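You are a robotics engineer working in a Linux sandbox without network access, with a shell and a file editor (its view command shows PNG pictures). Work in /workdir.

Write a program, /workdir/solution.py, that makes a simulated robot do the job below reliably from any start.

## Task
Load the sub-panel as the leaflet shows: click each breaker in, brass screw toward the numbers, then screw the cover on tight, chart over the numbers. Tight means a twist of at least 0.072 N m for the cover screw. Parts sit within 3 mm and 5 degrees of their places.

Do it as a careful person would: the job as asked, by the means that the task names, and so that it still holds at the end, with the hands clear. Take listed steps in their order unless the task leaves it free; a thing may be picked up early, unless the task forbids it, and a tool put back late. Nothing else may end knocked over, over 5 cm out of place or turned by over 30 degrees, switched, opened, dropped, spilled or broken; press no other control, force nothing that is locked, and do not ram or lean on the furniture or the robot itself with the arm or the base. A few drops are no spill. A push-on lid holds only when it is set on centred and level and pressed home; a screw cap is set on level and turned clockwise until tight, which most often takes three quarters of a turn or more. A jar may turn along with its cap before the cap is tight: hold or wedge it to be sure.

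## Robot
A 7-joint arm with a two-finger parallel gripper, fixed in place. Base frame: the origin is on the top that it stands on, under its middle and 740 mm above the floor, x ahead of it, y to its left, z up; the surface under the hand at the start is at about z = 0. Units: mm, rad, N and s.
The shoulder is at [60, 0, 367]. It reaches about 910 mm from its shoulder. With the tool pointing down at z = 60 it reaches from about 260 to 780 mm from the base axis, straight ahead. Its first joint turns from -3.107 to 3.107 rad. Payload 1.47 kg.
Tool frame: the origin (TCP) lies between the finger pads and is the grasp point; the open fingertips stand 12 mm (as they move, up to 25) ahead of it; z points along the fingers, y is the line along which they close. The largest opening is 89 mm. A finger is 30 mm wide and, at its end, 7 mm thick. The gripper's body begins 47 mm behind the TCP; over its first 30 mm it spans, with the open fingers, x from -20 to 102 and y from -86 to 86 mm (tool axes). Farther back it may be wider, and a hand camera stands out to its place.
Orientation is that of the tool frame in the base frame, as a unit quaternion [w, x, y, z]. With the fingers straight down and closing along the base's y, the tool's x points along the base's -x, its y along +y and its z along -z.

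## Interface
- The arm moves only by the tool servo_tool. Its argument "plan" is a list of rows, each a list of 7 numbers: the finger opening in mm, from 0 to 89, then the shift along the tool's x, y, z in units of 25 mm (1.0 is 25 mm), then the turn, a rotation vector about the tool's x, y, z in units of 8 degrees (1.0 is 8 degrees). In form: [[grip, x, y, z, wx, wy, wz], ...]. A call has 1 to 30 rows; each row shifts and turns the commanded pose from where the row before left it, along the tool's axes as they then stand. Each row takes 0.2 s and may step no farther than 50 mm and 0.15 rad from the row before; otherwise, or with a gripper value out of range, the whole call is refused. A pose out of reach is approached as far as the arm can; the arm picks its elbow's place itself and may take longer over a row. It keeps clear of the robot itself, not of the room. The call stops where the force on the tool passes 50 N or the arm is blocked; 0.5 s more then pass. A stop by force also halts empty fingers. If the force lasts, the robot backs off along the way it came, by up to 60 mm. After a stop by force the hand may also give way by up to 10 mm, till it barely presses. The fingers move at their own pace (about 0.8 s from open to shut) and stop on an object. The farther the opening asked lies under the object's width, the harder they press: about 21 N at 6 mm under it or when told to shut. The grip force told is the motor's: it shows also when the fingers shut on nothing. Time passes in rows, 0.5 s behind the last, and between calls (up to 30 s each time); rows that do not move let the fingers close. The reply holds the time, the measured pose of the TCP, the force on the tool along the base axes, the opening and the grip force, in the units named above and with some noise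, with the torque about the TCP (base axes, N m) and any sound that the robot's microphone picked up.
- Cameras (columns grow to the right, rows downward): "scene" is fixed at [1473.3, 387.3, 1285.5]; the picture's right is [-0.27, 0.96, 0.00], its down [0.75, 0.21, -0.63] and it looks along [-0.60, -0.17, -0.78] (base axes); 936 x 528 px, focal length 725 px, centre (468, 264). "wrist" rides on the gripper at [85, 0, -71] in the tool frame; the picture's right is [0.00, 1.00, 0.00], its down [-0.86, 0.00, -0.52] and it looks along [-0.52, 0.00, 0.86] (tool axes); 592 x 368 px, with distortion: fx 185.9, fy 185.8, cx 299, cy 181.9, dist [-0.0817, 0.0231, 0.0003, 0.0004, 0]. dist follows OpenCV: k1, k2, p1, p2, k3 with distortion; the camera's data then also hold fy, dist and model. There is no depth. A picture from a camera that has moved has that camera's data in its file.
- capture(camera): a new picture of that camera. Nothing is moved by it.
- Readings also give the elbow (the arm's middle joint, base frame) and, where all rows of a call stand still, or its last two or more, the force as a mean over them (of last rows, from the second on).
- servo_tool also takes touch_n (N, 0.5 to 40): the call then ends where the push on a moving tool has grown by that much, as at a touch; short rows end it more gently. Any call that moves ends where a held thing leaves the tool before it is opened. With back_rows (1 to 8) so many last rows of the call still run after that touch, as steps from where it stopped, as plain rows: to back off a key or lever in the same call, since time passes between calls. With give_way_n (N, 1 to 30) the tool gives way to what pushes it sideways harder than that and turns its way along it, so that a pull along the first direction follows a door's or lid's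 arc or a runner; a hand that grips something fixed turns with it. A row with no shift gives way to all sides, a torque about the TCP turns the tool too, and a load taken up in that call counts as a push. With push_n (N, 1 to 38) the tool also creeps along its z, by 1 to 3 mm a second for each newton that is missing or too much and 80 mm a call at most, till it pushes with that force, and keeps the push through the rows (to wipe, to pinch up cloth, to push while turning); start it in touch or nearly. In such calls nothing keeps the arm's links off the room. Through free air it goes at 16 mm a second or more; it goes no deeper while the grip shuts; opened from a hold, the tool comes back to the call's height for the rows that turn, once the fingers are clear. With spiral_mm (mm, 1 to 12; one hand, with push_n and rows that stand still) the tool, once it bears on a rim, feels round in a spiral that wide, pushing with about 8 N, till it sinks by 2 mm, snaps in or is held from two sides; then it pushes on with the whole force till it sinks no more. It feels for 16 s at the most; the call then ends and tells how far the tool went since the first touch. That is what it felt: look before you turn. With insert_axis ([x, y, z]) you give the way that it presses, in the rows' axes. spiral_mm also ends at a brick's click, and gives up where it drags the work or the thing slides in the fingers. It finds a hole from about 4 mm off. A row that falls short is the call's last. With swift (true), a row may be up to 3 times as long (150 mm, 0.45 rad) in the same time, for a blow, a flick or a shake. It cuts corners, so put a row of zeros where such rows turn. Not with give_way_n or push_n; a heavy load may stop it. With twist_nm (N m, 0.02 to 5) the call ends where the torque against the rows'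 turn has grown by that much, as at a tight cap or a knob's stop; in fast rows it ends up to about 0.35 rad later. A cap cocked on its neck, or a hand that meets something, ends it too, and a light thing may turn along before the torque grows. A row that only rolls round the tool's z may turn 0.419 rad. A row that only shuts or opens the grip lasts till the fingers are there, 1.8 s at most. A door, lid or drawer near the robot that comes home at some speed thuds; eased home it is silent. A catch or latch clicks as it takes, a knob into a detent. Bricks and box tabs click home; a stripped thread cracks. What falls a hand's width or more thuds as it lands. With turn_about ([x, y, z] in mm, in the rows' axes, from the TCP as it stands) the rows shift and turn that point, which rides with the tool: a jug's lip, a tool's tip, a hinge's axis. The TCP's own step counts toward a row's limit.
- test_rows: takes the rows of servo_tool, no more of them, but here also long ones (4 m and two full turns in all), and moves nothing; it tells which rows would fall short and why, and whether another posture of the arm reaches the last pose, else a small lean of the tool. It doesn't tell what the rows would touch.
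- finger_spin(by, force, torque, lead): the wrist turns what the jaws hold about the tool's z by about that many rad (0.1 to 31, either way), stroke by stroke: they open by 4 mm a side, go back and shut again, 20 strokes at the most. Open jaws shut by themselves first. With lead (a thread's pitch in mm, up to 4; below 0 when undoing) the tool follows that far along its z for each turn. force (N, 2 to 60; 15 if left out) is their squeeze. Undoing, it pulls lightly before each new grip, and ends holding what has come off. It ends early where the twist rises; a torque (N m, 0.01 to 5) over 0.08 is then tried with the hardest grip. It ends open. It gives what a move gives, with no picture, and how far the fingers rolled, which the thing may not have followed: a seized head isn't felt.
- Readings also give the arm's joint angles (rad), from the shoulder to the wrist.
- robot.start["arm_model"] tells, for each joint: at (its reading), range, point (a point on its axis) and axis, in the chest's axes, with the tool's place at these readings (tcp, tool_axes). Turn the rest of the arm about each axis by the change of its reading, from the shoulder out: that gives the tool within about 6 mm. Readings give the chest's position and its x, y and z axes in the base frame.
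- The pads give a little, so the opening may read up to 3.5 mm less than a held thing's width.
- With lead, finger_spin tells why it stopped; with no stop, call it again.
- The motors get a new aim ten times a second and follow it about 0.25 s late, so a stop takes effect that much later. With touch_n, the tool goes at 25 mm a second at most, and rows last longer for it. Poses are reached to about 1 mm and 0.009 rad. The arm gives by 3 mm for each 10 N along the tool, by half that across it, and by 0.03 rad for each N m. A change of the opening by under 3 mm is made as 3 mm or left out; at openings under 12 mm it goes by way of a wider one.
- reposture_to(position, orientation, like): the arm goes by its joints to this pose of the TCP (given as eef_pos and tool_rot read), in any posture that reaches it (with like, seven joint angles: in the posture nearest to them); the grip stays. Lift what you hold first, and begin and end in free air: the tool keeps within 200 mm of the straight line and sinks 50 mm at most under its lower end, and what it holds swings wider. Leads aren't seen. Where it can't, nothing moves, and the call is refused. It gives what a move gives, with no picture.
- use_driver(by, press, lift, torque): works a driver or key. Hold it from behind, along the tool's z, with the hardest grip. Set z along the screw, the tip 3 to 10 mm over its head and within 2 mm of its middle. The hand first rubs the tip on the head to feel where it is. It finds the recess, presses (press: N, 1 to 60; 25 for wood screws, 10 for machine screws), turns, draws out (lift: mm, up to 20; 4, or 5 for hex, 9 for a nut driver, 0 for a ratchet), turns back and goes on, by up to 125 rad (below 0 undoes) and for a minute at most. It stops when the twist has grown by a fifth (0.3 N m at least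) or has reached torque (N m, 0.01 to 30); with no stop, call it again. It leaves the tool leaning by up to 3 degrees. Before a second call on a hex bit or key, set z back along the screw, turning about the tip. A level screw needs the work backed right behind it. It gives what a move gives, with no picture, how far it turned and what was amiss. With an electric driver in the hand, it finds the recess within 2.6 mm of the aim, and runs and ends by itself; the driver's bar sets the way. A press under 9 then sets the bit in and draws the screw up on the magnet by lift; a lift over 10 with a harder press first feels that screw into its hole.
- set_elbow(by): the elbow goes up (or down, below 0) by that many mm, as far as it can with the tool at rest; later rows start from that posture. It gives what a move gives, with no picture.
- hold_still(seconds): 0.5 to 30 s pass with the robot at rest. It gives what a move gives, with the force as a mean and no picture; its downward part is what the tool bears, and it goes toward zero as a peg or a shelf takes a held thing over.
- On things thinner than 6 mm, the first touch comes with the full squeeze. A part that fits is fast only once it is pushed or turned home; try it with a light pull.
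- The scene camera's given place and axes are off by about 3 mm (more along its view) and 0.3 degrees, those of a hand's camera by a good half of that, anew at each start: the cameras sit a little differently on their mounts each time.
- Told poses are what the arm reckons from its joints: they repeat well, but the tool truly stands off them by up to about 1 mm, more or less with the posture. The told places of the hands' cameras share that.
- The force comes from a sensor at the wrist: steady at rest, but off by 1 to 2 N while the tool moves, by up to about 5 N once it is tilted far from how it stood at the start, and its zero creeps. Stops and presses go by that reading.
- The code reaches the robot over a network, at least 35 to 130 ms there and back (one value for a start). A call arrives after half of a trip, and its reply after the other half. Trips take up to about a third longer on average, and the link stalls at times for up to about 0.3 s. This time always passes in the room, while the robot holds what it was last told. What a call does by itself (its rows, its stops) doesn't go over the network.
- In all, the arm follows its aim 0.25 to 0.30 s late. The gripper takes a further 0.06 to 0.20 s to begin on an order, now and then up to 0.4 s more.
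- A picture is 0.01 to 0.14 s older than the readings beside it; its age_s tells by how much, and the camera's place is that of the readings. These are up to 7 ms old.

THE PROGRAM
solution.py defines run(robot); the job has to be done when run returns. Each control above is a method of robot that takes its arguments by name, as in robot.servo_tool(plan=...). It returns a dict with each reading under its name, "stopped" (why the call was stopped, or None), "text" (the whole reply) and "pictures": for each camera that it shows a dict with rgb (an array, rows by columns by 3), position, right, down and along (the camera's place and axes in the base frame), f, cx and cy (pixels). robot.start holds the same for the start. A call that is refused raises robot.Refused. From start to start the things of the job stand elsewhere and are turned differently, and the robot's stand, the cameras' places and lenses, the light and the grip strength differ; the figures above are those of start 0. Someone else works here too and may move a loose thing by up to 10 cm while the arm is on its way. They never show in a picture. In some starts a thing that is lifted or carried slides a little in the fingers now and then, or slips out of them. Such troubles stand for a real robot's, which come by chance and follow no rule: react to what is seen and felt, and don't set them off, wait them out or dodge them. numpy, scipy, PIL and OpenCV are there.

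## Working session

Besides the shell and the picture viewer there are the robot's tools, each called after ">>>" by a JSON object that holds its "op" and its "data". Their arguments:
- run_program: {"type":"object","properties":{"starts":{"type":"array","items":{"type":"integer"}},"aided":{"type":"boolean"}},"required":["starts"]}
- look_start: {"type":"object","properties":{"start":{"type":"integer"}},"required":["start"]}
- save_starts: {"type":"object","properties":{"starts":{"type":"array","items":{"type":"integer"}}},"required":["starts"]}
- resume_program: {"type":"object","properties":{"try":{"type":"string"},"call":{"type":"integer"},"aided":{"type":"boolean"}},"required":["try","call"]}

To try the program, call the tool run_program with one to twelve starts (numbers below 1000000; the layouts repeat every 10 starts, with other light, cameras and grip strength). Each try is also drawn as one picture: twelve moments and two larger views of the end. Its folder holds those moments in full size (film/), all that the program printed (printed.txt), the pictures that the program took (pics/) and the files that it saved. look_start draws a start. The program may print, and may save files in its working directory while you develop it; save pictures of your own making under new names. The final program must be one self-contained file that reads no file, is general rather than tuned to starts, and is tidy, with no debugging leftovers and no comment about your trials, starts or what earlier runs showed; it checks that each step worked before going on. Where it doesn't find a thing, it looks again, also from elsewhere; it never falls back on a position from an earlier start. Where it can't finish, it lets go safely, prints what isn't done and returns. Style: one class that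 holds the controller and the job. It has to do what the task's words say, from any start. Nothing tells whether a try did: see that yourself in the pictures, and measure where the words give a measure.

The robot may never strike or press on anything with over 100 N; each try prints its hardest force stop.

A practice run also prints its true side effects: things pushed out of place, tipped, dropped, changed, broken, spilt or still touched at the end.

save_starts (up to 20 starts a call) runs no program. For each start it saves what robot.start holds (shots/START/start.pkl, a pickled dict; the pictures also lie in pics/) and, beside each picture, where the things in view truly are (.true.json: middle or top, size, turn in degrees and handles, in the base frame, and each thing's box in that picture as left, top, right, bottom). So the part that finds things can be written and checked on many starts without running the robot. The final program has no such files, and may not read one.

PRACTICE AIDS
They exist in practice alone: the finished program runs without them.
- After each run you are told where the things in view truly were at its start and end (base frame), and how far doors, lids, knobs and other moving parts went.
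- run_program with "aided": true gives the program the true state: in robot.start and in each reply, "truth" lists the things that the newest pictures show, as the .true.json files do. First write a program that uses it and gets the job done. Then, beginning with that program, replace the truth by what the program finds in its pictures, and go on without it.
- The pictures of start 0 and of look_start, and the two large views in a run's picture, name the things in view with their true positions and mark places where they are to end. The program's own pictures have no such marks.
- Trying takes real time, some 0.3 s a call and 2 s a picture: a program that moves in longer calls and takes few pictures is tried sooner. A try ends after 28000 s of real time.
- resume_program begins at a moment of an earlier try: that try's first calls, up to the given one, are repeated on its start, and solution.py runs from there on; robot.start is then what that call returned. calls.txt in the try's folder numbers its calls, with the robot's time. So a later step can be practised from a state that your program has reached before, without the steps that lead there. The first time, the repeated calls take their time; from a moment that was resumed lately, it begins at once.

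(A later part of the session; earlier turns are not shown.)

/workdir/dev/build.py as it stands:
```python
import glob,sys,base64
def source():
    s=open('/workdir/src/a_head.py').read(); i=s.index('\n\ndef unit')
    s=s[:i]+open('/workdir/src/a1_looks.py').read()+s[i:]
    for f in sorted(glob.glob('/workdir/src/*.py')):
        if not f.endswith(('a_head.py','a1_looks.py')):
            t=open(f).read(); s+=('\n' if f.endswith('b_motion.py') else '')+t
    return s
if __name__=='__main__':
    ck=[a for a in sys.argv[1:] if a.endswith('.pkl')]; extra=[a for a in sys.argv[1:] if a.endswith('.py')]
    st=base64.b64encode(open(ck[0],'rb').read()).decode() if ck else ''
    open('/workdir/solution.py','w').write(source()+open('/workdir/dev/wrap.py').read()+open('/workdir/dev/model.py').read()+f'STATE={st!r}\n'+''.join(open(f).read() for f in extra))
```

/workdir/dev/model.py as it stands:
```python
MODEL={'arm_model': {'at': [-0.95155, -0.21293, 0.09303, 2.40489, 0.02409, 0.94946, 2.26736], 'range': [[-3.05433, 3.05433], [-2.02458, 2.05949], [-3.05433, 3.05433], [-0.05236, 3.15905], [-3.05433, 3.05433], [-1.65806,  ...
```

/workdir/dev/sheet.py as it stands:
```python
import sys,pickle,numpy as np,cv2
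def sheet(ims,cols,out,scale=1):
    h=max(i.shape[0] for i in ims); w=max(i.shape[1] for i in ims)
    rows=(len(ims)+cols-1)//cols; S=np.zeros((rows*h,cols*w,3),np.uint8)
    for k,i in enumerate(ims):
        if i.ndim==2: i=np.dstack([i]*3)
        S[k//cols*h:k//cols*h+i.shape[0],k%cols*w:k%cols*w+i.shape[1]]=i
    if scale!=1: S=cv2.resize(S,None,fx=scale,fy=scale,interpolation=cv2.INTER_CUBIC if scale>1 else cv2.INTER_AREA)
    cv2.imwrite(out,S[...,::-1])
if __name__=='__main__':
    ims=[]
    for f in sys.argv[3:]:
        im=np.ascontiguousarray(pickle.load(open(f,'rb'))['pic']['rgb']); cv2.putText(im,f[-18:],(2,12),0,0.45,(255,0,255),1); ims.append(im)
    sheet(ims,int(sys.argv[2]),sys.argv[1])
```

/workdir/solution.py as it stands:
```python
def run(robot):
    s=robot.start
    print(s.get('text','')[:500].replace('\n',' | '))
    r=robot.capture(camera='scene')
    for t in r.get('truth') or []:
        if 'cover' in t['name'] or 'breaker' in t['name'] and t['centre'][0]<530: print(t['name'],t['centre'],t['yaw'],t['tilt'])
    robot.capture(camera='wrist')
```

>>> {"op": "resume_program", "data": {"try": "048_start109", "call": 750, "aided": true}}

```text
start 109: the program ran to its end; ended at 1142 s after 2 calls; force stops 2, the hardest at 50 N; side effects: subpanel cover is still touched; picture: runs/049_start109/film.png
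truly, at the start (base frame, mm): grey sub-panel middle [534.0, 88.0, 33.0], turned 45.0 degrees; sub-panel cover middle [795.0, 377.0, 26.0], turned 123.0 degrees; twenty amp breaker middle [278.0, -340.0, 12.0], turned -122.0 degrees; ground fault breaker middle [128.0, -190.0, 12.0], turned -123.0 degrees; ground fault breaker middle [518.0, -191.0, 12.0], turned 81.0 degrees; fifteen amp breaker middle [305.0, -200.0, 12.0], turned -133.0 degrees; twenty amp breaker middle [298.0, -41.0, 12.0], turned -81.0 degrees; fifteen amp breaker middle [339.0, 128.0, 12.0], turned -48.0 degrees; ground fault breaker middle [195.0, 42.0, 12.0], turned -98.0 degrees; fifteen amp breaker middle [452.0, 252.0, 12.0], turned 133.0 degrees; twenty amp breaker middle [431.0, -264.0, 12.0], turned 112.0 degrees; fifteen amp breaker middle [398.0, -104.0, 12.0], turned 147.0 degrees; cover screw middle [391.0, -201.0, 4.0], turned 32.0 degrees; leaflet middle [311.0, 388.0, 133.0], turned 42.0 degrees
truly, at the end (base frame, mm): grey sub-panel middle [534.0, 89.0, 33.0], turned 45.0 degrees; sub-panel cover middle [520.0, 98.0, 130.0], turned 47.0 degrees; twenty amp breaker middle [440.0, -6.0, 49.0], turned 45.0 degrees; ground fault breaker middle [463.0, 18.0, 52.0], turned 45.0 degrees; fifteen amp breaker middle [604.0, 158.0, 36.0], turned -146.0 degrees; twenty amp breaker middle [612.0, 166.0, 61.0], turned 42.0 degrees; fifteen amp breaker middle [493.0, 56.0, 62.0], turned 47.0 degrees; ground fault breaker middle [518.0, 134.0, 63.0], turned 24.0 degrees; fifteen amp breaker middle [671.0, 164.0, 37.0], turned -135.0 degrees; fifteen amp breaker middle [539.0, 192.0, 80.0], turned 95.0 degrees; cross screwdriver middle [659.0, -26.0, 15.0], turned 53.0 degrees;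 leaflet middle [311.0, 388.0, 133.0], turned 42.0 degrees
t: 1141.4 | eef_pos: [500.9, 170.2, 127.9] | tool_rot: [0.15, 0.899, 0.353, -0.213] | ft_force: [-0.1, 0.2, -4.7] | torque: [0.26, 0.15, -0.01] | opening: 85.5 | grasp_force: 27.4 | joint angles: [0.593, 0.648, -0.129, 1.735, -0.183, 1.234, -0.176] | elbow: [245.1, 116.0, 569.1] | joints allow a turn about the tool's z of: [4.014, -3.142] | chest position: [-0.1, -0.1, 367.0] | chest axes: [[1.0, 0.0, -0.0001], [0.0, 1.0, 0.0], [0.0001, 0.0, 1.0]] | stops so far: 2, the hardest at 50 N
sub-panel cover [521.0, 99.0, 130.0] 46.0 13
twenty amp breaker [440.0, -6.0, 49.0] 45.0 45
ground fault breaker [463.0, 18.0, 52.0] 45.0 36
fifteen amp breaker [493.0, 56.0, 62.0] 47.0 89
ground fault breaker [518.0, 134.0, 63.0] 24.0 65
cover screw [391.0, -202.0, 3.0] -21.0 80
```

```bash
cd /workdir/dev; python3 build.py
```

```text
(no output)
```

>>> {"op": "run_program", "data": {"starts": [109,108], "aided": true}}

```text
start 109: the program ran to its end; ended at 2110 s after 1238 calls; force stops 0; side effects: none; picture: runs/050_start109/film.png
truly, at the start (base frame, mm): grey sub-panel middle [534.0, 88.0, 33.0], turned 45.0 degrees; sub-panel cover middle [795.0, 377.0, 26.0], turned 123.0 degrees; twenty amp breaker middle [278.0, -340.0, 12.0], turned -122.0 degrees; ground fault breaker middle [128.0, -190.0, 12.0], turned -123.0 degrees; ground fault breaker middle [518.0, -191.0, 12.0], turned 81.0 degrees; fifteen amp breaker middle [305.0, -200.0, 12.0], turned -133.0 degrees; twenty amp breaker middle [298.0, -41.0, 12.0], turned -81.0 degrees; fifteen amp breaker middle [339.0, 128.0, 12.0], turned -48.0 degrees; ground fault breaker middle [195.0, 42.0, 12.0], turned -98.0 degrees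; fifteen amp breaker middle [452.0, 252.0, 12.0], turned 133.0 degrees; twenty amp breaker middle [431.0, -264.0, 12.0], turned 112.0 degrees; fifteen amp breaker middle [398.0, -104.0, 12.0], turned 147.0 degrees; cover screw middle [391.0, -201.0, 4.0], turned 32.0 degrees; leaflet middle [311.0, 388.0, 133.0], turned 42.0 degrees
truly, at the end (base frame, mm): grey sub-panel middle [534.0, 88.0, 33.0], turned 45.0 degrees; sub-panel cover middle [534.0, 88.0, 79.0], turned 45.0 degrees; twenty amp breaker middle [525.0, 79.0, 53.0], turned 45.0 degrees; ground fault breaker middle [489.0, 44.0, 53.0], turned 45.0 degrees; ground fault breaker middle [471.0, 26.0, 53.0], turned 45.0 degrees; fifteen amp breaker middle [507.0, 62.0, 53.0], turned 45.0 degrees; twenty amp breaker middle [597.0, 151.0, 53.0], turned 45.0 degrees; fifteen amp breaker middle [579.0, 133.0, 53.0], turned 45.0 degrees; ground fault breaker middle [561.0, 115.0, 53.0], turned 45.0 degrees; fifteen amp breaker middle [543.0, 97.0, 53.0], turned 44.0 degrees; twenty amp breaker middle [453.0, 8.0, 53.0], turned 45.0 degrees; fifteen amp breaker middle [615.0, 169.0, 53.0], turned 45.0 degrees; cover screw middle [599.0, 23.0, 63.0], turned -136.0 degrees
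The sub-panel is loaded and its cover is screwed on tight.
filled 10 calls 1237

start 108: the program ran to its end; ended at 1998 s after 1090 calls; force stops 0; side effects: none; picture: runs/050_start108/film.png
truly, at the start (base frame, mm): grey sub-panel middle [614.0, 119.0, 33.0], turned -44.0 degrees; sub-panel cover middle [817.0, 369.0, 28.0], turned -69.0 degrees; twenty amp breaker middle [360.0, -431.0, 12.0], turned 105.0 degrees; ground fault breaker middle [576.0, -258.0, 12.0], turned -72.0 degrees; ground fault breaker middle [343.0, -240.0, 12.0], turned -86.0 degrees; fifteen amp breaker middle [292.0, -51.0, 37.0], turned 24.0 degrees; twenty amp breaker middle [447.0, -358.0, 12.0], turned 43.0 degrees; fifteen amp breaker middle [511.0, -253.0, 12.0], turned 107.0 degrees; ground fault breaker middle [248.0, -330.0, 12.0], turned -123.0 degrees; fifteen amp breaker middle [425.0, -138.0, 12.0], turned 16.0 degrees; twenty amp breaker middle [568.0, -82.0, 12.0], turned -42.0 degrees; fifteen amp breaker middle [474.0, 6.0, 12.0], turned 76.0 degrees; cover screw middle [345.0, 104.0, 4.0], turned -150.0 degrees; cover screw middle [532.0, -163.0, 3.0], turned 178.0 degrees; cross screwdriver middle [700.0, -100.0, 15.0], turned 41.0 degrees; leaflet middle [291.0, 239.0, 133.0], turned 49.0 degrees
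truly, at the end (base frame, mm): grey sub-panel middle [615.0, 119.0, 33.0], turned -44.0 degrees; sub-panel cover middle [615.0, 118.0, 79.0], turned -44.0 degrees; twenty amp breaker middle [606.0, 127.0, 53.0], turned -44.0 degrees; ground fault breaker middle [642.0, 92.0, 53.0], turned -44.0 degrees; ground fault breaker middle [550.0, 180.0, 53.0], turned -44.0 degrees; fifteen amp breaker middle [587.0, 145.0, 53.0], turned -44.0 degrees; twenty amp breaker middle [533.0, 198.0, 53.0], turned -44.0 degrees; fifteen amp breaker middle [661.0, 75.0, 53.0], turned -44.0 degrees; ground fault breaker middle [569.0, 163.0, 53.0], turned -44.0 degrees; fifteen amp breaker middle [697.0, 40.0, 53.0], turned -44.0 degrees; twenty amp breaker middle [679.0, 57.0, 53.0], turned -44.0 degrees; fifteen amp breaker middle [624.0, 110.0, 53.0], turned -44.0 degrees; cover screw middle [678.0, 185.0, 63.0], turned 95.0 degrees
The sub-panel is loaded and its cover is screwed on tight.
filled 10 calls 1089
```

```bash
cd /workdir/runs; awk '/stage 11/{p=1} /stage 12/{p=0} p' 050_start109/log.txt | tr -s ' ' | cut -c1-170; grep -n "pop" 050_start109/trace.txt | cut -c1-250; grep -c "pop" 036_*/trace.txt 046_*/trace.txt 047_*/trace.txt | grep -v ":0"
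cd ../dev; cat > /tmp/e.py <<'E'
import cv2,os,numpy as np
from sheet import sheet
d='/workdir/runs/048_start109'
caps=[int(l.split()[0]) for l in open(d+'/calls.txt') if 'capture' in l]
fs=sorted((f for f in os.listdir(d+'/pics') if f.endswith('wrist.png')),key=lambda f:int(f.split('_')[0]))[1:]
ims=[]
for n,(x,y) in [(650,(200,0)),(680,(190,0)),(699,(200,190)),(761,(300,80))]:
    im=cv2.imread(d+'/pics/'+fs[caps.index(n)])[y:y+130,x:x+200,::-1]; ims.append(cv2.resize(im,None,fx=4,fy=4,interpolation=cv2.INTER_CUBIC))
sheet(ims,2,'/workdir/v/a.png',scale=1)
E
./py /tmp/e.py
```

```text
729 t1122 CHECKPOINT 729 stage 11
735 t1130 cover 0.98 [-0.4 0.63 -0.9 ] [793.62 376.76 15.14] [2.21 3.32]
735 t1130 nearer [-60. -30. 0.]
740 t1140 slide [149. 0. 0.] [-0.37 -0.64 -0.67] [-60.06 -29.91 -5.74] 21.7
745 t1146 slid None [0.3 0.1 0.4] [0.09 0. 0.01]
753 t1159 cover 0.07 [ 3.26 -2.94 -10.53] [732.36 351.44 6.28] [ 2.96 -2.6 ]
753 t1159 find cover 18 0.93 0.98 [768.05 376.09 14.46] [2.15 3.15]
753 t1159 find cover 45 0.82 0.48 [674.64 286.47 23.63] [ 1.29 -4.94]
753 t1159 find cover 76 0.78 0.24 [841.82 435.25 57.95] [ -1.51 -21.54]
759 t1171 cover 0.98 [0.15 0.06 0.12] [767.9 376.15 14.59] [2.15 3.18]
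759 t1171 nearer [-45. -15. 0.]
764 t1181 slide [149. 0. 0.] [-0.31 -0.26 -0.91] [-45.08 -14.93 -5.58] 21.7
767 t1185 slid None [-0.5 0.3 -2.2] [-0.15 -0.01 -0.11]
775 t1197 cover 0.99 [ -0.32 -12.9 2.84] [731.79 370.48 18.2 ] [ 0.03 -0.12]
775 t1197 lift [ 4.17 65. 5.09] [-0.34 0. -0.94]
790 t1218 gripped [-0.42 0.09 -0.42] 85.5
792 t1222 carry True 33.0 31 11.0 0.86 145.17
800 t1234 laid [ 0.39 1. -0.19] stopped in row 13: the force on the tool changed by as much as was asked; the commanded pose now lies on the row's line, as far along as t
808 t1244 cover 0.97 [-0.11 -0.51 -0.02] [524.19 99.09 79.41] [ 0.08 -7.12]
808 t1244 errors [ 0.72 14.57 11.61 0.72 14.56 11.22]
813 t1252 slide [149. 0. 0.] [ 0. -0. -1.] [ 9.82 -10.78 -11.61] 21.7
817 t1258 slid None [ 0.6 1.9 -0.4] [-0.04 0. -0.13]
825 t1268 cover 0.97 [ 0.54 10.44 2.14] [528.07 94.67 79.69] [ 0.08 -6.23]
825 t1268 errors [-0.01 -0.39 11.91 0.52 17.38 11.48]
830 t1277 slide [-149. -0. -0.] [-0.21 0. -0.98] [ 11.96 -12.62 -11.48] 21.7
832 t1280 slid None [ 0. 0.1 -0.9] [-0.02 0.11 0.13]
840 t1295 cover 0.98 [-0.07 1.73 -0.2 ] [532.75 90.08 79.71] [ 0.09 -6.32]
840 t1295 errors [ 0.42 3.78 11.94 0.44 0.15 11.47]
845 t1303 slide [149. 0. 0.] [ 0. -0. -1.] [ 2.38 -2.96 -11.94] 21.7
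848 t1306 slid None [ 1.7 -3.5 -0.6] [-0.02 0.05 0.16]
856 t1316 cover 0.99 [ 0.88 2.14 -11.79] [534.52 89.57 67.8 ] [0.06 0.08]
856 t1316 errors [ 1.34 0.95 -0.04 1.34 0.75 -0.36]
861 t1324 slide [149. 0. 0.] [ 0. -0. -1.] [-0.28 -1.62 0.04] 21.7
865 t1328 slid None [-0.2 -1.3 -0.3] [-0.15 -0.02 -0.02]
873 t1338 cover 0.99 [ 0.07 0.34 -0.5 ] [533.9 87.88 67.89] [0.04 0.1 ]
873 t1338 errors [-0.24 -0.22 -0.01 -0.24 -0.18 -0.21]
036_start78/trace.txt:2
046_start89/trace.txt:1
047_start93/trace.txt:2
047_start94/trace.txt:1
047_start96/trace.txt:1
047_start97/trace.txt:1
```

View /workdir/v/a.png

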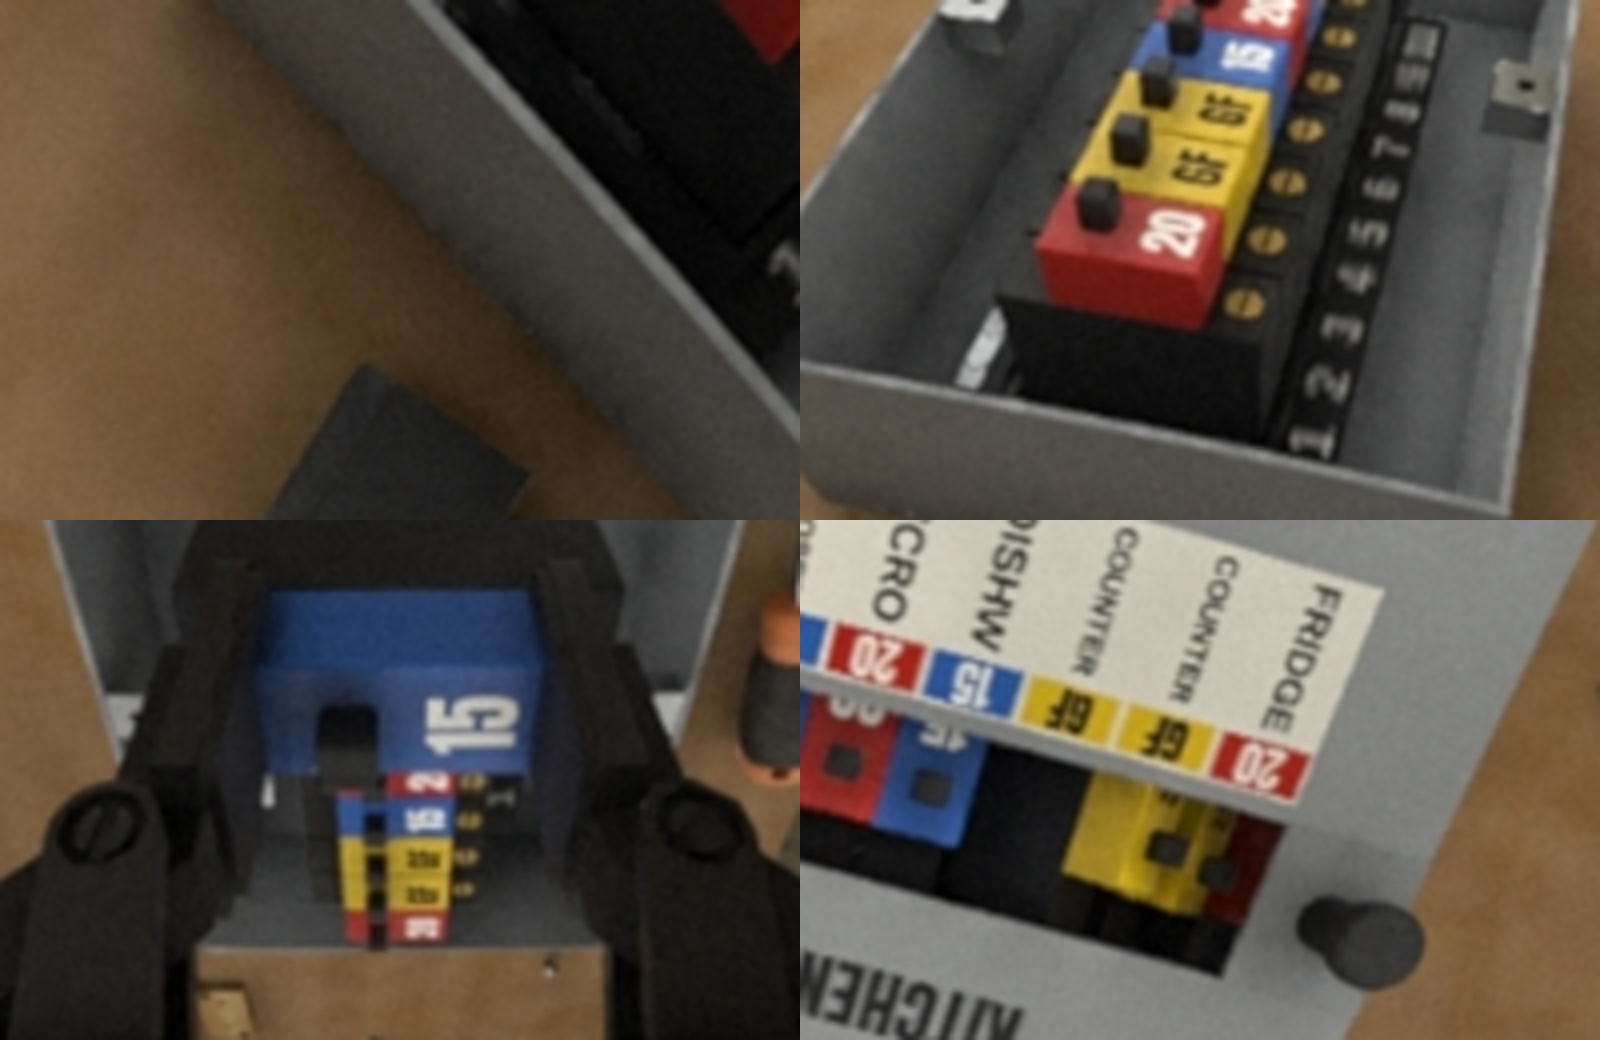

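```bash
cd /workdir/dev; python3 final.py; diff /workdir/solution.py final_v1.py && echo same; wc -l /workdir/src/*; ls /workdir | head -50
```

```text
unused names []
2014 lines
same
    59 /workdir/src/a1_looks.py
   177 /workdir/src/a2_image.py
    44 /workdir/src/a3_class.py
   141 /workdir/src/a_head.py
   326 /workdir/src/b_motion.py
   167 /workdir/src/c_sight.py
   274 /workdir/src/d_find.py
   121 /workdir/src/e_handle.py
   206 /workdir/src/f_breakers.py
   142 /workdir/src/g_cover.py
   147 /workdir/src/h_screws.py
   177 /workdir/src/i_driver.py
    81 /workdir/src/z_run.py
  2062 total
dev
pics
runs
shots
solution.py
src
start0
v
```

```bash
cd /workdir/src; cat a_head.py a3_class.py b_motion.py
```

```text
"""Loads the sub-panel: clicks the breakers in, lays the cover on and screws it tight.

Lengths are in mm and angles in rad. A pose is a 4 x 4 matrix in the base frame; a box is a row
(x0, x1, y0, y1, z0, z1) in the frame of the thing that it belongs to.
"""
from contextlib import suppress
from itertools import product
from types import SimpleNamespace

import cv2
import numpy as np
from scipy.ndimage import gaussian_filter1d
from scipy.spatial.transform import Rotation

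X, Y, Z = np.eye(3)
DEG = np.pi / 180

# The robot: its first joint's axis, the camera in the tool frame, and its own stand.
BASE = np.array([60.0, 0, 0])
SHOULDER, WRIST, REACH = np.array([60.0, 0, 367]), np.array([0, 0, -199.0]), 727.0
EYE, GAZE = np.array([85.0, 0, -71]), np.array([-0.34, 0, 0.94])
SENSOR = np.array([0, 0, -140.0])
STAND = [(-137, 140, -132, 218, 68, 102), (-100, 100, -100, 100, 0, 68),
         (5, 118, -58, 58, 100, 420), (-150, -60, 120, 210, 100, 1200)]

RUN_UP = 45.0
TIGHT = 0.16  # N m; the job asks for 0.072 at least.

# Table frame: x along it, away from the robot. Walls stand behind the robot and the leaflet.
TABLE = (-620, 620, -370, 370, 0, 0)
WALLS = [(-1000, -845, -2000, 2000, 0, 2000), (-1000, 2000, 470, 600, 0, 2000)]

# Panel frame: x from slot 1 to slot 10, the numbers on the -y side, z up from the table.
ORDER = "red yellow yellow blue red blue yellow blue red blue".split()
SLOTS = (np.arange(10) - 4.5) * 25.46
FLOOR, RIM, LUG = 17.0, 66.0, 93.3
PANEL = [(-165, 165, -105, -103, 0, RIM), (-165, 165, 103, 105, 0, RIM),
         (-165, -163, -105, 105, 0, RIM), (163, 165, -105, 105, 0, RIM),
         (-11, 11, -105, -82, 50, RIM), (-11, 11, 82, 105, 50, RIM),
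         (-165, 165, -105, 105, 0, 2), (-133, 133, -62, 70, 0, 15),
         (-133, 133, -43, -39, 0, 24), (-133, 133, 39, 43, 0, 24)]

# Breaker frame: as the panel's when seated, from the middle of its foot. Body, head, toggle.
BREAKER = [(-12, 12, -37.5, 37.5, 0, 46), (-12.3, 12.3, -21, 21, 46, 63), (-4.5, 4.5, 2.5, 11.5, 63, 73)]

# Cover frame: as the panel's when screwed on, from the middle of its upper face.
KNOB = 149.0
COVER = [(-168, 168, -108, -22, -2, 0), (-168, 168, 22, 108, -2, 0), (-168, -127.5, -23, 23, -2, 0),
         (127.5, 168, -23, 23, -2, 0), (-160, -138, -11, 11, 0, 24), (138, 160, -11, 11, 0, 24)]

# Leaflet frame: x along the board's lower edge, y up the leaning board, z out of its face.
LEAFLET = [(-212, 212, 0, 306, -60, 0), (-212, 212, 30, 235, -115, -60), (-212, 212, 60, 165, -170, -115)]

# Screw frame: x toward the tip, from the middle of the head.
SCREW = [(-2, 2, -4.5, 4.5, -4.5, 4.5), (2, 16, -2.5, 2.5, -2.5, 2.5)]

# Driver frame: x toward the tip, from the middle of the handle, which is a little oval.
TIP, HANDLE = 159.0, 31.8
DRIVER = [(-46, 61, -17, 17, -16, 16), (61, TIP, -3, 3, -3, 3)]


def unit(vector):
    return np.asarray(vector, float) / np.linalg.norm(vector, axis=-1, keepdims=True)


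def shift(*offset):
    pose = np.eye(4)
    pose[:3, 3] = np.ravel(offset)
    return pose


def turn(rotation_vector):
    pose = np.eye(4)
    pose[:3, :3] = Rotation.from_rotvec(rotation_vector).as_matrix()
    return pose


def flat(position, heading):
    """A pose with z up and x toward the heading."""
    return shift(position) @ turn(Z * heading)


def downward(position, heading, lean=0.0):
    """A tool pose: camera toward the heading, fingers down and leaning toward that side."""
    return flat(position, heading) @ turn(X * np.pi) @ turn(Y * lean)


def carry(pose, points):
    """Points given in the frame of a pose (or of each of many poses), in the outer frame."""
    points = np.asarray(points, float)
    origin = pose[..., :3, 3] if points.ndim == 1 else pose[..., None, :3, 3]
    return points @ np.swapaxes(pose[..., :3, :3], -1, -2) + origin


def inverse(pose):
    return np.linalg.inv(pose)


def bearing(vector):
    return np.arctan2(np.asarray(vector)[..., 1], np.asarray(vector)[..., 0])


def angle_between(first, second):
    return Rotation.from_matrix(first[:3, :3].T @ second[:3, :3]).magnitude()


def fingertip(opening):
    """How far the fingertips stand ahead of the TCP."""
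    return float(np.interp(opening, [0, 8, 20, 30, 45, 60, 75, 89],
                           [24.2, 25, 25.3, 24.9, 23.8, 21.3, 17.2, 12.2]))


def finger_balls(opening):
    """Balls (x, y, z, radius) that fill the finger on the tool's +y side; the blade comes first."""
    y, z = opening / 2, fingertip(opening)
    blade = [(side * (15 - radius), y + radius, z - back, radius)
             for back, radius in ((3.5, 3.5), (13, 4.4), (24, 5.7), (35, 7)) for side in (-1, 0, 1)]
    links = [(x, y + out, z - back, 9) for out, back in ((11, 46), (25, 61)) for x in (-6, 6)]
    return np.array(blade + links + [(0, 45 + 0.33 * opening, -48 - 0.25 * opening, 12)])


def hand_balls(opening):
    """Balls that fill the whole hand; the first 18 are the ends of the two blades."""
    left = finger_balls(opening)
    right = left * [1, -1, 1, 1]
    body = [(0, -30, -67, 21), (0, 0, -67, 21), (0, 30, -67, 21), (0, -15, -105, 37),
            (0, 15, -105, 37), (0, 0, -140, 44), (92, 0, -82, 19), (68, 0, -106, 9),
            (48, 0, -126, 9), (-42, 0, -106, 19), (-42, 0, -124, 19), (0, 0, -180, 46),
            (0, 0, -215, 46), (0, 0, -247, 50)]
    return np.vstack([left[:9], right[:9], left[9:], right[9:], body])


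def box_balls(boxes, radius, pose=np.eye(4)):
    """Balls that roughly fill the boxes of a thing in that pose."""
    balls = []
    for box in np.reshape(boxes, (-1, 3, 2)):
        inset = min(radius, *(box[:, 1] - box[:, 0]) / 2)
        steps = [np.linspace(low + inset, high - inset, int(np.ceil((high - low) / (2 * radius))))
                 for low, high in box]
        balls += [(*carry(pose, point), inset) for point in product(*steps)]
    return np.array(balls)


class Setback(Exception):
    """A step did not work."""


class Unreachable(Setback):
    """The arm has no way to a pose."""


class SubPanelJob:
    """The controller and the job."""

    def __init__(self, robot):
        self.robot = robot
        start = robot.start
        model = start["arm_model"]
        chest = shift(start["chest position"])
        chest[:3, :3] = np.transpose(start["chest axes"])
        tool = shift(model["tcp"])
        tool[:3, :3] = Rotation.from_matrix(np.transpose(model["tool_axes"])).as_matrix()
        self.home = SimpleNamespace(
            joints=np.array(model["at"]), points=carry(chest, model["point"]),
            axes=unit(np.array(model["axis"]) @ chest[:3, :3].T), tool=chest @ tool)
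        self.limits = np.array(model["range"]) + [0.1, -0.1]
        self.limits[1, 0] = -0.4
        self.unsure = []
        self.note(start)
        self.aim = self.pose.copy()
        self.grip = float(start["opening"])
        self.held = None
        self.load = np.zeros((0, 4))
        self.mount = np.eye(4)
        self.whites = []
        self.panel = self.cover = self.leaflet = self.driver = self.table = None
        self.breakers = []
        self.walls = []
        self.filled = 0
        self.specks = []
        self.driver_places = []
        self.tries = 0
        self.shunned = []
        self.doubted = []
        self.random = np.random.default_rng(0)
    # ------------------------------------------------------------------ kinematics and clearance

    def forward(self, joints):
        """Tool poses, joint points and joint axes for many postures."""
        count = len(joints)
        rotation, offset = np.tile(np.eye(3), (count, 1, 1)), np.zeros((count, 3))
        points, axes = np.zeros((count, 7, 3)), np.zeros((count, 7, 3))
        change = (joints - self.home.joints)[:, :, None, None]
        for i, (point, axis) in enumerate(zip(self.home.points, self.home.axes)):
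            points[:, i], axes[:, i] = rotation @ point + offset, rotation @ axis
            cross = np.cross(np.eye(3), axis)
            rotation = rotation @ (np.eye(3) + np.sin(change[:, i]) * cross
                                   + (1 - np.cos(change[:, i])) * (cross @ cross))
            offset = points[:, i] - rotation @ point
        moved = np.tile(np.eye(4), (count, 1, 1))
        moved[:, :3, :3], moved[:, :3, 3] = rotation, offset
        return moved @ self.home.tool, points, axes

    def solve(self, poses, seeds, wrap=False, loose=False):
        """Postures near the seeds that reach the poses with the elbow high, and which ones do.

        With loose, the tool may lean a little where the wrist would else have to whirl.
        """
        weights = np.repeat([1 / 300, 0.15 if loose else 1], 3)
        joints = np.array(seeds, float)
        miss = np.ones(len(joints))
        todo = np.arange(len(joints))
        for _ in range(45):
            tool, points, axes = self.forward(joints[todo])
            slant = poses[todo, :3, :3] @ np.swapaxes(tool[:, :3, :3], 1, 2)
            error = weights * np.hstack([poses[todo, :3, 3] - tool[:, :3, 3],
                                         Rotation.from_matrix(slant).as_rotvec()])
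            miss[todo] = np.linalg.norm(error, axis=1)
            effect = weights * np.concatenate([np.cross(axes, tool[:, None, :3, 3] - points), axes], 2)
            pull = (effect @ error[..., None])[..., 0] - 1e-3 * loose * (joints - seeds)[todo]
            pull[:, 2] -= 2e-4 * joints[todo, 2]
            pinned = ((joints[todo] <= self.limits[:, 0]) & (pull < 0)
                      | (joints[todo] >= self.limits[:, 1]) & (pull > 0))
            damping = (2e-4 + 1e-3 * loose + 0.02 * miss[todo, None] ** 2 + 1e3 * pinned) + 2e-4 * np.eye(7)[2]
            normal = effect @ np.swapaxes(effect, 1, 2) + damping[..., None] * np.eye(7)
            step = np.linalg.solve(normal, pull[..., None])[..., 0]
            size = np.abs(step).max(axis=1)
            moved = joints[todo] + step * np.minimum(1, 0.5 / (size + 1e-9))[:, None]
            if wrap:
                moved[:, 6] = (moved[:, 6] + np.pi) % (2 * np.pi) - np.pi
            joints[todo] = np.clip(moved, *self.limits.T)
            todo = todo[size > 2e-3]
            if not len(todo):
                break
        return joints, miss < (0.03 if loose else 3e-3)

    def strain(self, joints):
        """How awkward postures are: elbow aside, wrist flipped or straight, a joint near its stop."""
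        room = np.minimum(joints - self.limits[:, 0], self.limits[:, 1] - joints)
        straight = np.exp(-(joints[:, 5] / 0.3) ** 2) * (0.4 + np.abs(joints[:, 4]))
        return (1.5 * np.abs(joints[:, 2]) + 0.5 * np.clip(np.abs(joints[:, 4]) - 1.6, 0, None)
                + straight + 3 * np.clip(0.25 - room, 0, None).sum(axis=1))

    def postures(self, poses, near=None):
        """The best posture for each pose and its cost, which is infinite where there is none."""
        poses = np.reshape(poses, (-1, 4, 4))
        weight = 0.15 if near is None and not self.held else 0.4
        near = self.joints if near is None else near
        wrists = [(0, 1.0), (1.5, 1.1), (-1.5, 1.1), (0, -0.6), (2.8, 0.6), (-2.8, 0.6)]
        goals = np.repeat(poses, len(wrists), axis=0)
        seeds = np.tile([(0, 0.5, 0, 1.9, roll, bend, 0) for roll, bend in wrists], (len(poses), 1))
        seeds[:, 0] = bearing(carry(goals, -247 * Z) - BASE)
        left = np.swapaxes(self.forward(seeds)[0], 1, 2)[:, :3, :3] @ goals[:, :3, :3]
        seeds[:, 6] = np.arctan2(left[:, 1, 0] - left[:, 0, 1], left[:, 0, 0] + left[:, 1, 1])
        joints, reached = self.solve(goals, seeds, wrap=True)
        cost = self.strain(joints) + weight * np.abs(joints - near).sum(axis=1)
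        cost[~reached | (self.arm_room(joints) < 5)] = np.inf
        best = np.arange(len(poses)) * len(wrists) + cost.reshape(len(poses), -1).argmin(axis=1)
        return joints[best], cost[best]

    def obstacles(self, without=()):
        """Everything known to stand in the room, as (pose, boxes)."""
        things = [self.panel, self.leaflet, self.cover, self.driver, *self.breakers]
        return [(np.eye(4), [box]) for box in STAND] + [
            (thing.pose, thing.boxes) for thing in things
            if thing and not any(thing is other for other in (self.held, *without))]

    def distance(self, points, without=()):
        """How far the points are from the nearest obstacle, the table aside."""
        least = np.full(points.shape[:-1], np.inf)
        for pose, boxes in self.obstacles(without) + self.walls:
            local = (points - pose[:3, 3]) @ pose[:3, :3]
            for box in np.reshape(boxes, (-1, 3, 2)):
                outside = np.maximum(np.maximum(box[:, 0] - local, local - box[:, 1]), 0)
                least = np.minimum(least, np.einsum("...i,...i", outside, outside))
        return np.sqrt(least)

    def hand_room(self, poses, opening, without=(), load=None):
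        """The least gap round the hand and its load. Only blades and load may near the table."""
        hand = hand_balls(opening)
        balls = hand if load is None else np.vstack([hand, load])
        centres = carry(np.reshape(poses, (-1, 4, 4)), balls[:, :3])
        gaps = self.distance(centres, without) - balls[:, 3]
        above = centres[:, 18:len(hand), 2] - hand[18:, 3]
        return np.minimum(gaps.min(axis=1), above.min(axis=1))

    def arm_room(self, joints):
        """The least gap round the wrist and the forearm."""
        _, points, axes = self.forward(joints)
        back, across, radii = np.transpose([(0, 0, 58), (0, -28, 54), (0, 28, 54), (70, 0, 50),
                                            (140, 0, 46), (210, 0, 46), (280, 0, 50)])
        centres = points[:, 4, None] - back[:, None] * axes[:, 4, None] + across[:, None] * axes[:, 5, None]
        gaps = np.minimum(self.distance(centres), centres[..., 2]) - radii
        return gaps.min(axis=1)

    # ------------------------------------------------------------------------------------ motion

    def note(self, reply):
        self.reply = reply
        self.pose = shift(reply["eef_pos"])
        self.pose[:3, :3] = Rotation.from_quat(np.roll(reply["tool_rot"], -1)).as_matrix()
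        self.joints = np.array(reply["joint angles"], float)
        self.opening = float(reply["opening"])
        return self.listen(reply)

    def listen(self, reply):
        """A breaker pops as it comes loose; which one it was cannot be heard."""
        if "pop" in str(reply.get("heard")):
            self.unsure = list(SLOTS)
        return reply

    def rows(self, start, goal, step, swing):
        """Even rows along the straight way from one pose to another."""
        way = goal[:3, 3] - start[:3, 3]
        spin = Rotation.from_matrix(start[:3, :3].T @ goal[:3, :3]).as_rotvec()
        count = int(np.ceil(max(np.linalg.norm(way) / step, np.linalg.norm(spin) / swing, 1)))
        return [[self.grip, *(way @ (start @ turn(spin * i / count))[:3, :3] / count / 25).tolist(),
                 *(spin / count / (8 * DEG)).tolist()] for i in range(count)]

    def move(self, *goals, step=40.0, swing=0.13, touch=None):
        """Goes straight through the goals. With touch, tells whether a touch ended the move."""
        start, plan = self.aim, []
        for before, goal in zip((start, *goals), goals):
            plan += self.rows(before, goal, step, swing)
        options = {"touch_n": touch} if touch else {}
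        for first in range(0, len(plan), 30):
            reply = self.note(self.robot.servo_tool(plan=plan[first:first + 30], **options))
            if reply["stopped"]:
                self.aim = self.pose.copy()
                if touch and "as much as was asked" in reply["stopped"]:
                    return True
                raise Setback(f"the arm was stopped: {reply['stopped']}")
        self.aim = goals[-1].copy()
        if np.linalg.norm(self.pose[:3, 3] - self.aim[:3, 3]) > 3:
            self.rest()
            if np.linalg.norm(self.pose[:3, 3] - self.aim[:3, 3]) > 8:
                self.aim = self.pose.copy()
                raise Unreachable("the arm fell short")
        return False

    def settle(self, goal, within=0.45, step=40.0):
        """Moves to the goal and takes out what the readings show to be left, short of pushing aside."""
        free = np.array(self.reply["ft_force"][:2])
        self.move(goal, step=step)
        for _ in range(4):
            there = np.linalg.norm(self.pose[:3, 3] - goal[:3, 3]) < within and angle_between(self.pose, goal) < 0.007
            if there or np.linalg.norm(self.reply["ft_force"][:2] - free) > 1.2:
                break
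            self.aim = self.pose.copy()
            self.move(goal)

    def draw_back(self, far=RUN_UP, touch=None):
        """Draws the hand back along the fingers, or straight up where the arm cannot do that."""
        with suppress(Unreachable):
            if not self.move(self.aim @ shift(-far * Z), step=15, touch=touch):
                return
        self.move(shift(far * Z) @ self.aim, step=15, touch=touch)

    def rest(self, seconds=0.5):
        """Stands still; gives the mean force on the tool."""
        return np.array(self.note(self.robot.hold_still(seconds=seconds))["mean force"])

        self.grip = float(opening)
        self.note(self.robot.servo_tool(plan=[[self.grip, 0, 0, 0, 0, 0, 0]]))

    def press(self, force, axis=Z, rows=4, **options):
        """Pushes along an axis of the tool with that force."""
        reply = self.note(self.robot.servo_tool(
            plan=[[self.grip, 0, 0, 0, 0, 0, 0]] * rows, push_n=float(force),
            insert_axis=unit(axis).tolist(), **options))
        self.aim = self.pose.copy()
        if not reply["stopped"]:
            self.aim = self.pose @ shift(unit(axis) * 0.3 * force)
        return reply

    def plumb(self):
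        """The way, in the tool's axes, to push straight down: the arm gives outward under load."""
        return unit(-Z - 0.5 * unit((self.pose[:3, 3] - BASE) * [1, 1, 0])) @ self.pose[:3, :3]

    @staticmethod
    def sweep(start, goal, count=2):
        """Postures along the straight way in joint space."""
        return np.linspace(start, goal, max(int(np.abs(goal - start).max() / 0.05) + 2, count))

    def low_route(self, goal, joints, without):
        """Postures along a way that keeps the load low and over the table; None if there is none."""
        middle = self.load[:, :3].mean(axis=0)
        start, end = carry(self.pose, middle), carry(goal, middle)
        seeds = self.sweep(self.joints, joints, int(np.linalg.norm(end - start) / 12) + 2)
        shares, rises, ways = np.linspace(0, 1, len(seeds)), np.arange(0, 300, 10.0), []
        for bulge in (0, -50, 50, -110, 110):
            line = start + np.outer(shares, end - start) + np.outer(
                np.sin(np.pi * shares) * bulge, unit(np.cross(Z, end - start + 1e-6 * X)))
            tools = self.forward(seeds)[0]
            tools[:, :3, 3] += line - carry(tools, middle)
            raised = np.array([shift(Z * rise) @ tools for rise in rises])
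            balls = np.vstack([hand_balls(self.opening), self.load])
            room = np.minimum(self.hand_room(raised, self.opening, without, self.load).reshape(len(rises), -1),
                              (carry(raised, balls[:, :3])[..., 2] - balls[:, 3]).min(axis=2))
            need = rises[np.logical_and.accumulate(room[::-1] > 13)[::-1].argmax(axis=0)]
            need[room[-1] <= 13] = rises[-1]
            steps = np.abs(np.arange(len(need)) - np.arange(len(need))[:, None])
            rise = (need - 9 * np.maximum(steps - 1, 0)).max(axis=1)
            tools[:, 2, 3] += rise
            way, reached = self.solve(tools, seeds, loose=True)
            shafts = all(room[rises <= rise[end], end].min() >= min(room[0, end] - 1.5, 2.5) for end in (0, -1))
            if (reached.all() and shafts and np.abs(np.diff(way, axis=0)).max() < 0.3
                    and self.arm_room(way).min() > 5
                    and self.hand_room(self.forward(way)[0], self.opening, without, self.load).min() > 6):
                edge = np.maximum(190 - self.inland(line), 30)
                ways.append((np.mean((line[:, 2] + rise) * edge) * (1 + abs(bulge) / 400), rise[0], way, rise[-1]))
        return min(ways, key=lambda row: row[0])[1:] if ways else None

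    def route(self, goal, joints, without):
        """Heights to rise by before and to sink by after a free swing to the goal, and its ends."""
        rises = np.array([0.0, 40, 80, 130, 190, 260, 340])
        ends = []
        for pose, seed in ((self.pose, self.joints), (goal, joints)):
            raised = np.array([shift(Z * rise) @ pose for rise in rises])
            found, reached = self.solve(raised, np.tile(seed, (len(rises), 1)))
            found[0], reached[0] = seed, True
            for room in (self.hand_room(raised, self.grip, without, self.load), self.arm_room(found)):
                reached &= np.logical_and.accumulate(room >= min(room[0] - 1, 2.5))
            ends.append(list(zip(rises[reached], found[reached])))
        pairs = sorted(product(*ends), key=lambda pair: pair[0][0] + pair[1][0])
        for gap, ((rise, first), (sink, last)) in product((18, 9), pairs):
            way = self.sweep(first, last)
            tools = self.forward(way)[0]
            lowest = carry(tools, np.vstack([hand_balls(self.grip), self.load])[:, :3])[..., 2].min()
            if (lowest > 20 and self.hand_room(tools, self.grip, without, self.load).min() > gap
                    and self.arm_room(way).min() > 5):
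                return rise, way, sink
        raise Unreachable("no free way there")

    def travel(self, goal, joints=None, without=()):
        """Takes the hand to a pose in free air, over whatever stands in between."""
        if joints is None:
            (joints,), (cost,) = self.postures(goal)
            if not np.isfinite(cost):
                raise Unreachable("a pose is out of reach")
        for _ in range(3):
            low = self.held and self.low_route(goal, joints, without)
            rise, way, sink = low or self.route(goal, joints, without)
            if rise:
                self.move(shift(Z * rise) @ self.aim, step=15 if self.held else 40)
            if np.abs(self.joints - way[0]).max() < 0.25 or low:
                break
        if self.held: self.log("carry", bool(low), rise, len(way), sink, np.abs(way[:, 5]).min(), self.forward(way)[0][:, 2, 3].max())
        tools = self.forward(way)[0]
        tools[-1] = shift(Z * sink) @ goal
        if low and np.abs(way[:, 5]).min() > 0.3:
            self.move(*tools[(len(tools) - 1) % 2::2])
        else:
            self.hop(way, tools)
        if sink:
            self.move(goal, step=15 if self.held else 40)

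    def keeps_to(self, joints, tools):
        """Whether a swing by the joints to that posture takes the hand through these poses."""
        swung = carry(self.forward(self.sweep(self.joints, joints, len(tools)))[0], [0 * Z, EYE]).reshape(-1, 6)
        places = carry(tools, [0 * Z, EYE]).reshape(-1, 6)
        shares = np.linspace(0, len(places) - 1, len(swung))
        places = np.transpose([np.interp(shares, np.arange(len(places)), column) for column in places.T])
        return (np.abs(places - swung).max() < 8
                and np.abs(places - np.linspace(places[0], places[-1], len(places)))[:, :3].max() < 45)

    def swing_to(self, pose, joints):
        """Goes to a pose by the joints; tells whether the robot agreed to."""
        try:
            reply = self.note(self.robot.reposture_to(
                position=pose[:3, 3].tolist(), like=joints.tolist(),
                orientation=np.roll(Rotation.from_matrix(pose[:3, :3]).as_quat(), 1).tolist()))
        except self.robot.Refused:
            return False
        self.aim = self.pose.copy() if reply["stopped"] else pose
        if reply["stopped"]:
            raise Setback(f"the arm was stopped: {reply['stopped']}")
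        return True

    def hop(self, way, tools):
        """Follows the postures by the joints, in as few swings as keep to the tool's way.

        A swing may miss a posture whose wrist is bent far back, so those are reached by rows.
        """
        at, last = 0, len(way) - 1
        while at < last:
            ends = [end for end in range(last, at, -1) if way[end, 5] > -0.6]
            end = next((end for end in ends if self.keeps_to(way[end], tools[at:end + 1])), None)
            if not (end and self.swing_to(tools[end], way[end])):
                if ends: self.log("no hop", at, end, len(way), self.joints - way[at])
                end = end or (min(at + 4, last) if ends else last)
                self.move(*tools[end:at:-2][::-1])
            at = end

    def jitter(self, count):
        """Costs by chance, so that a step that failed is not tried the same way again."""
        return self.random.random(count) * min(self.tries, 3) * 0.7

    def travel_best(self, poses, costs):
        """Travels to the one of the poses that costs least, its posture counted in."""
        order = np.argsort(costs)[:min(np.isfinite(costs).sum(), 90)]
        if len(order):
            joints, strain = self.postures(poses[order])
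            for k in np.argsort(costs[order] + strain)[:min(np.isfinite(strain).sum(), 6)]:
                try:
                    self.travel(poses[order[k]], joints[k])
                    return order[k]
                except Unreachable:
                    pass
        raise Unreachable("no pose for this is within reach")
```

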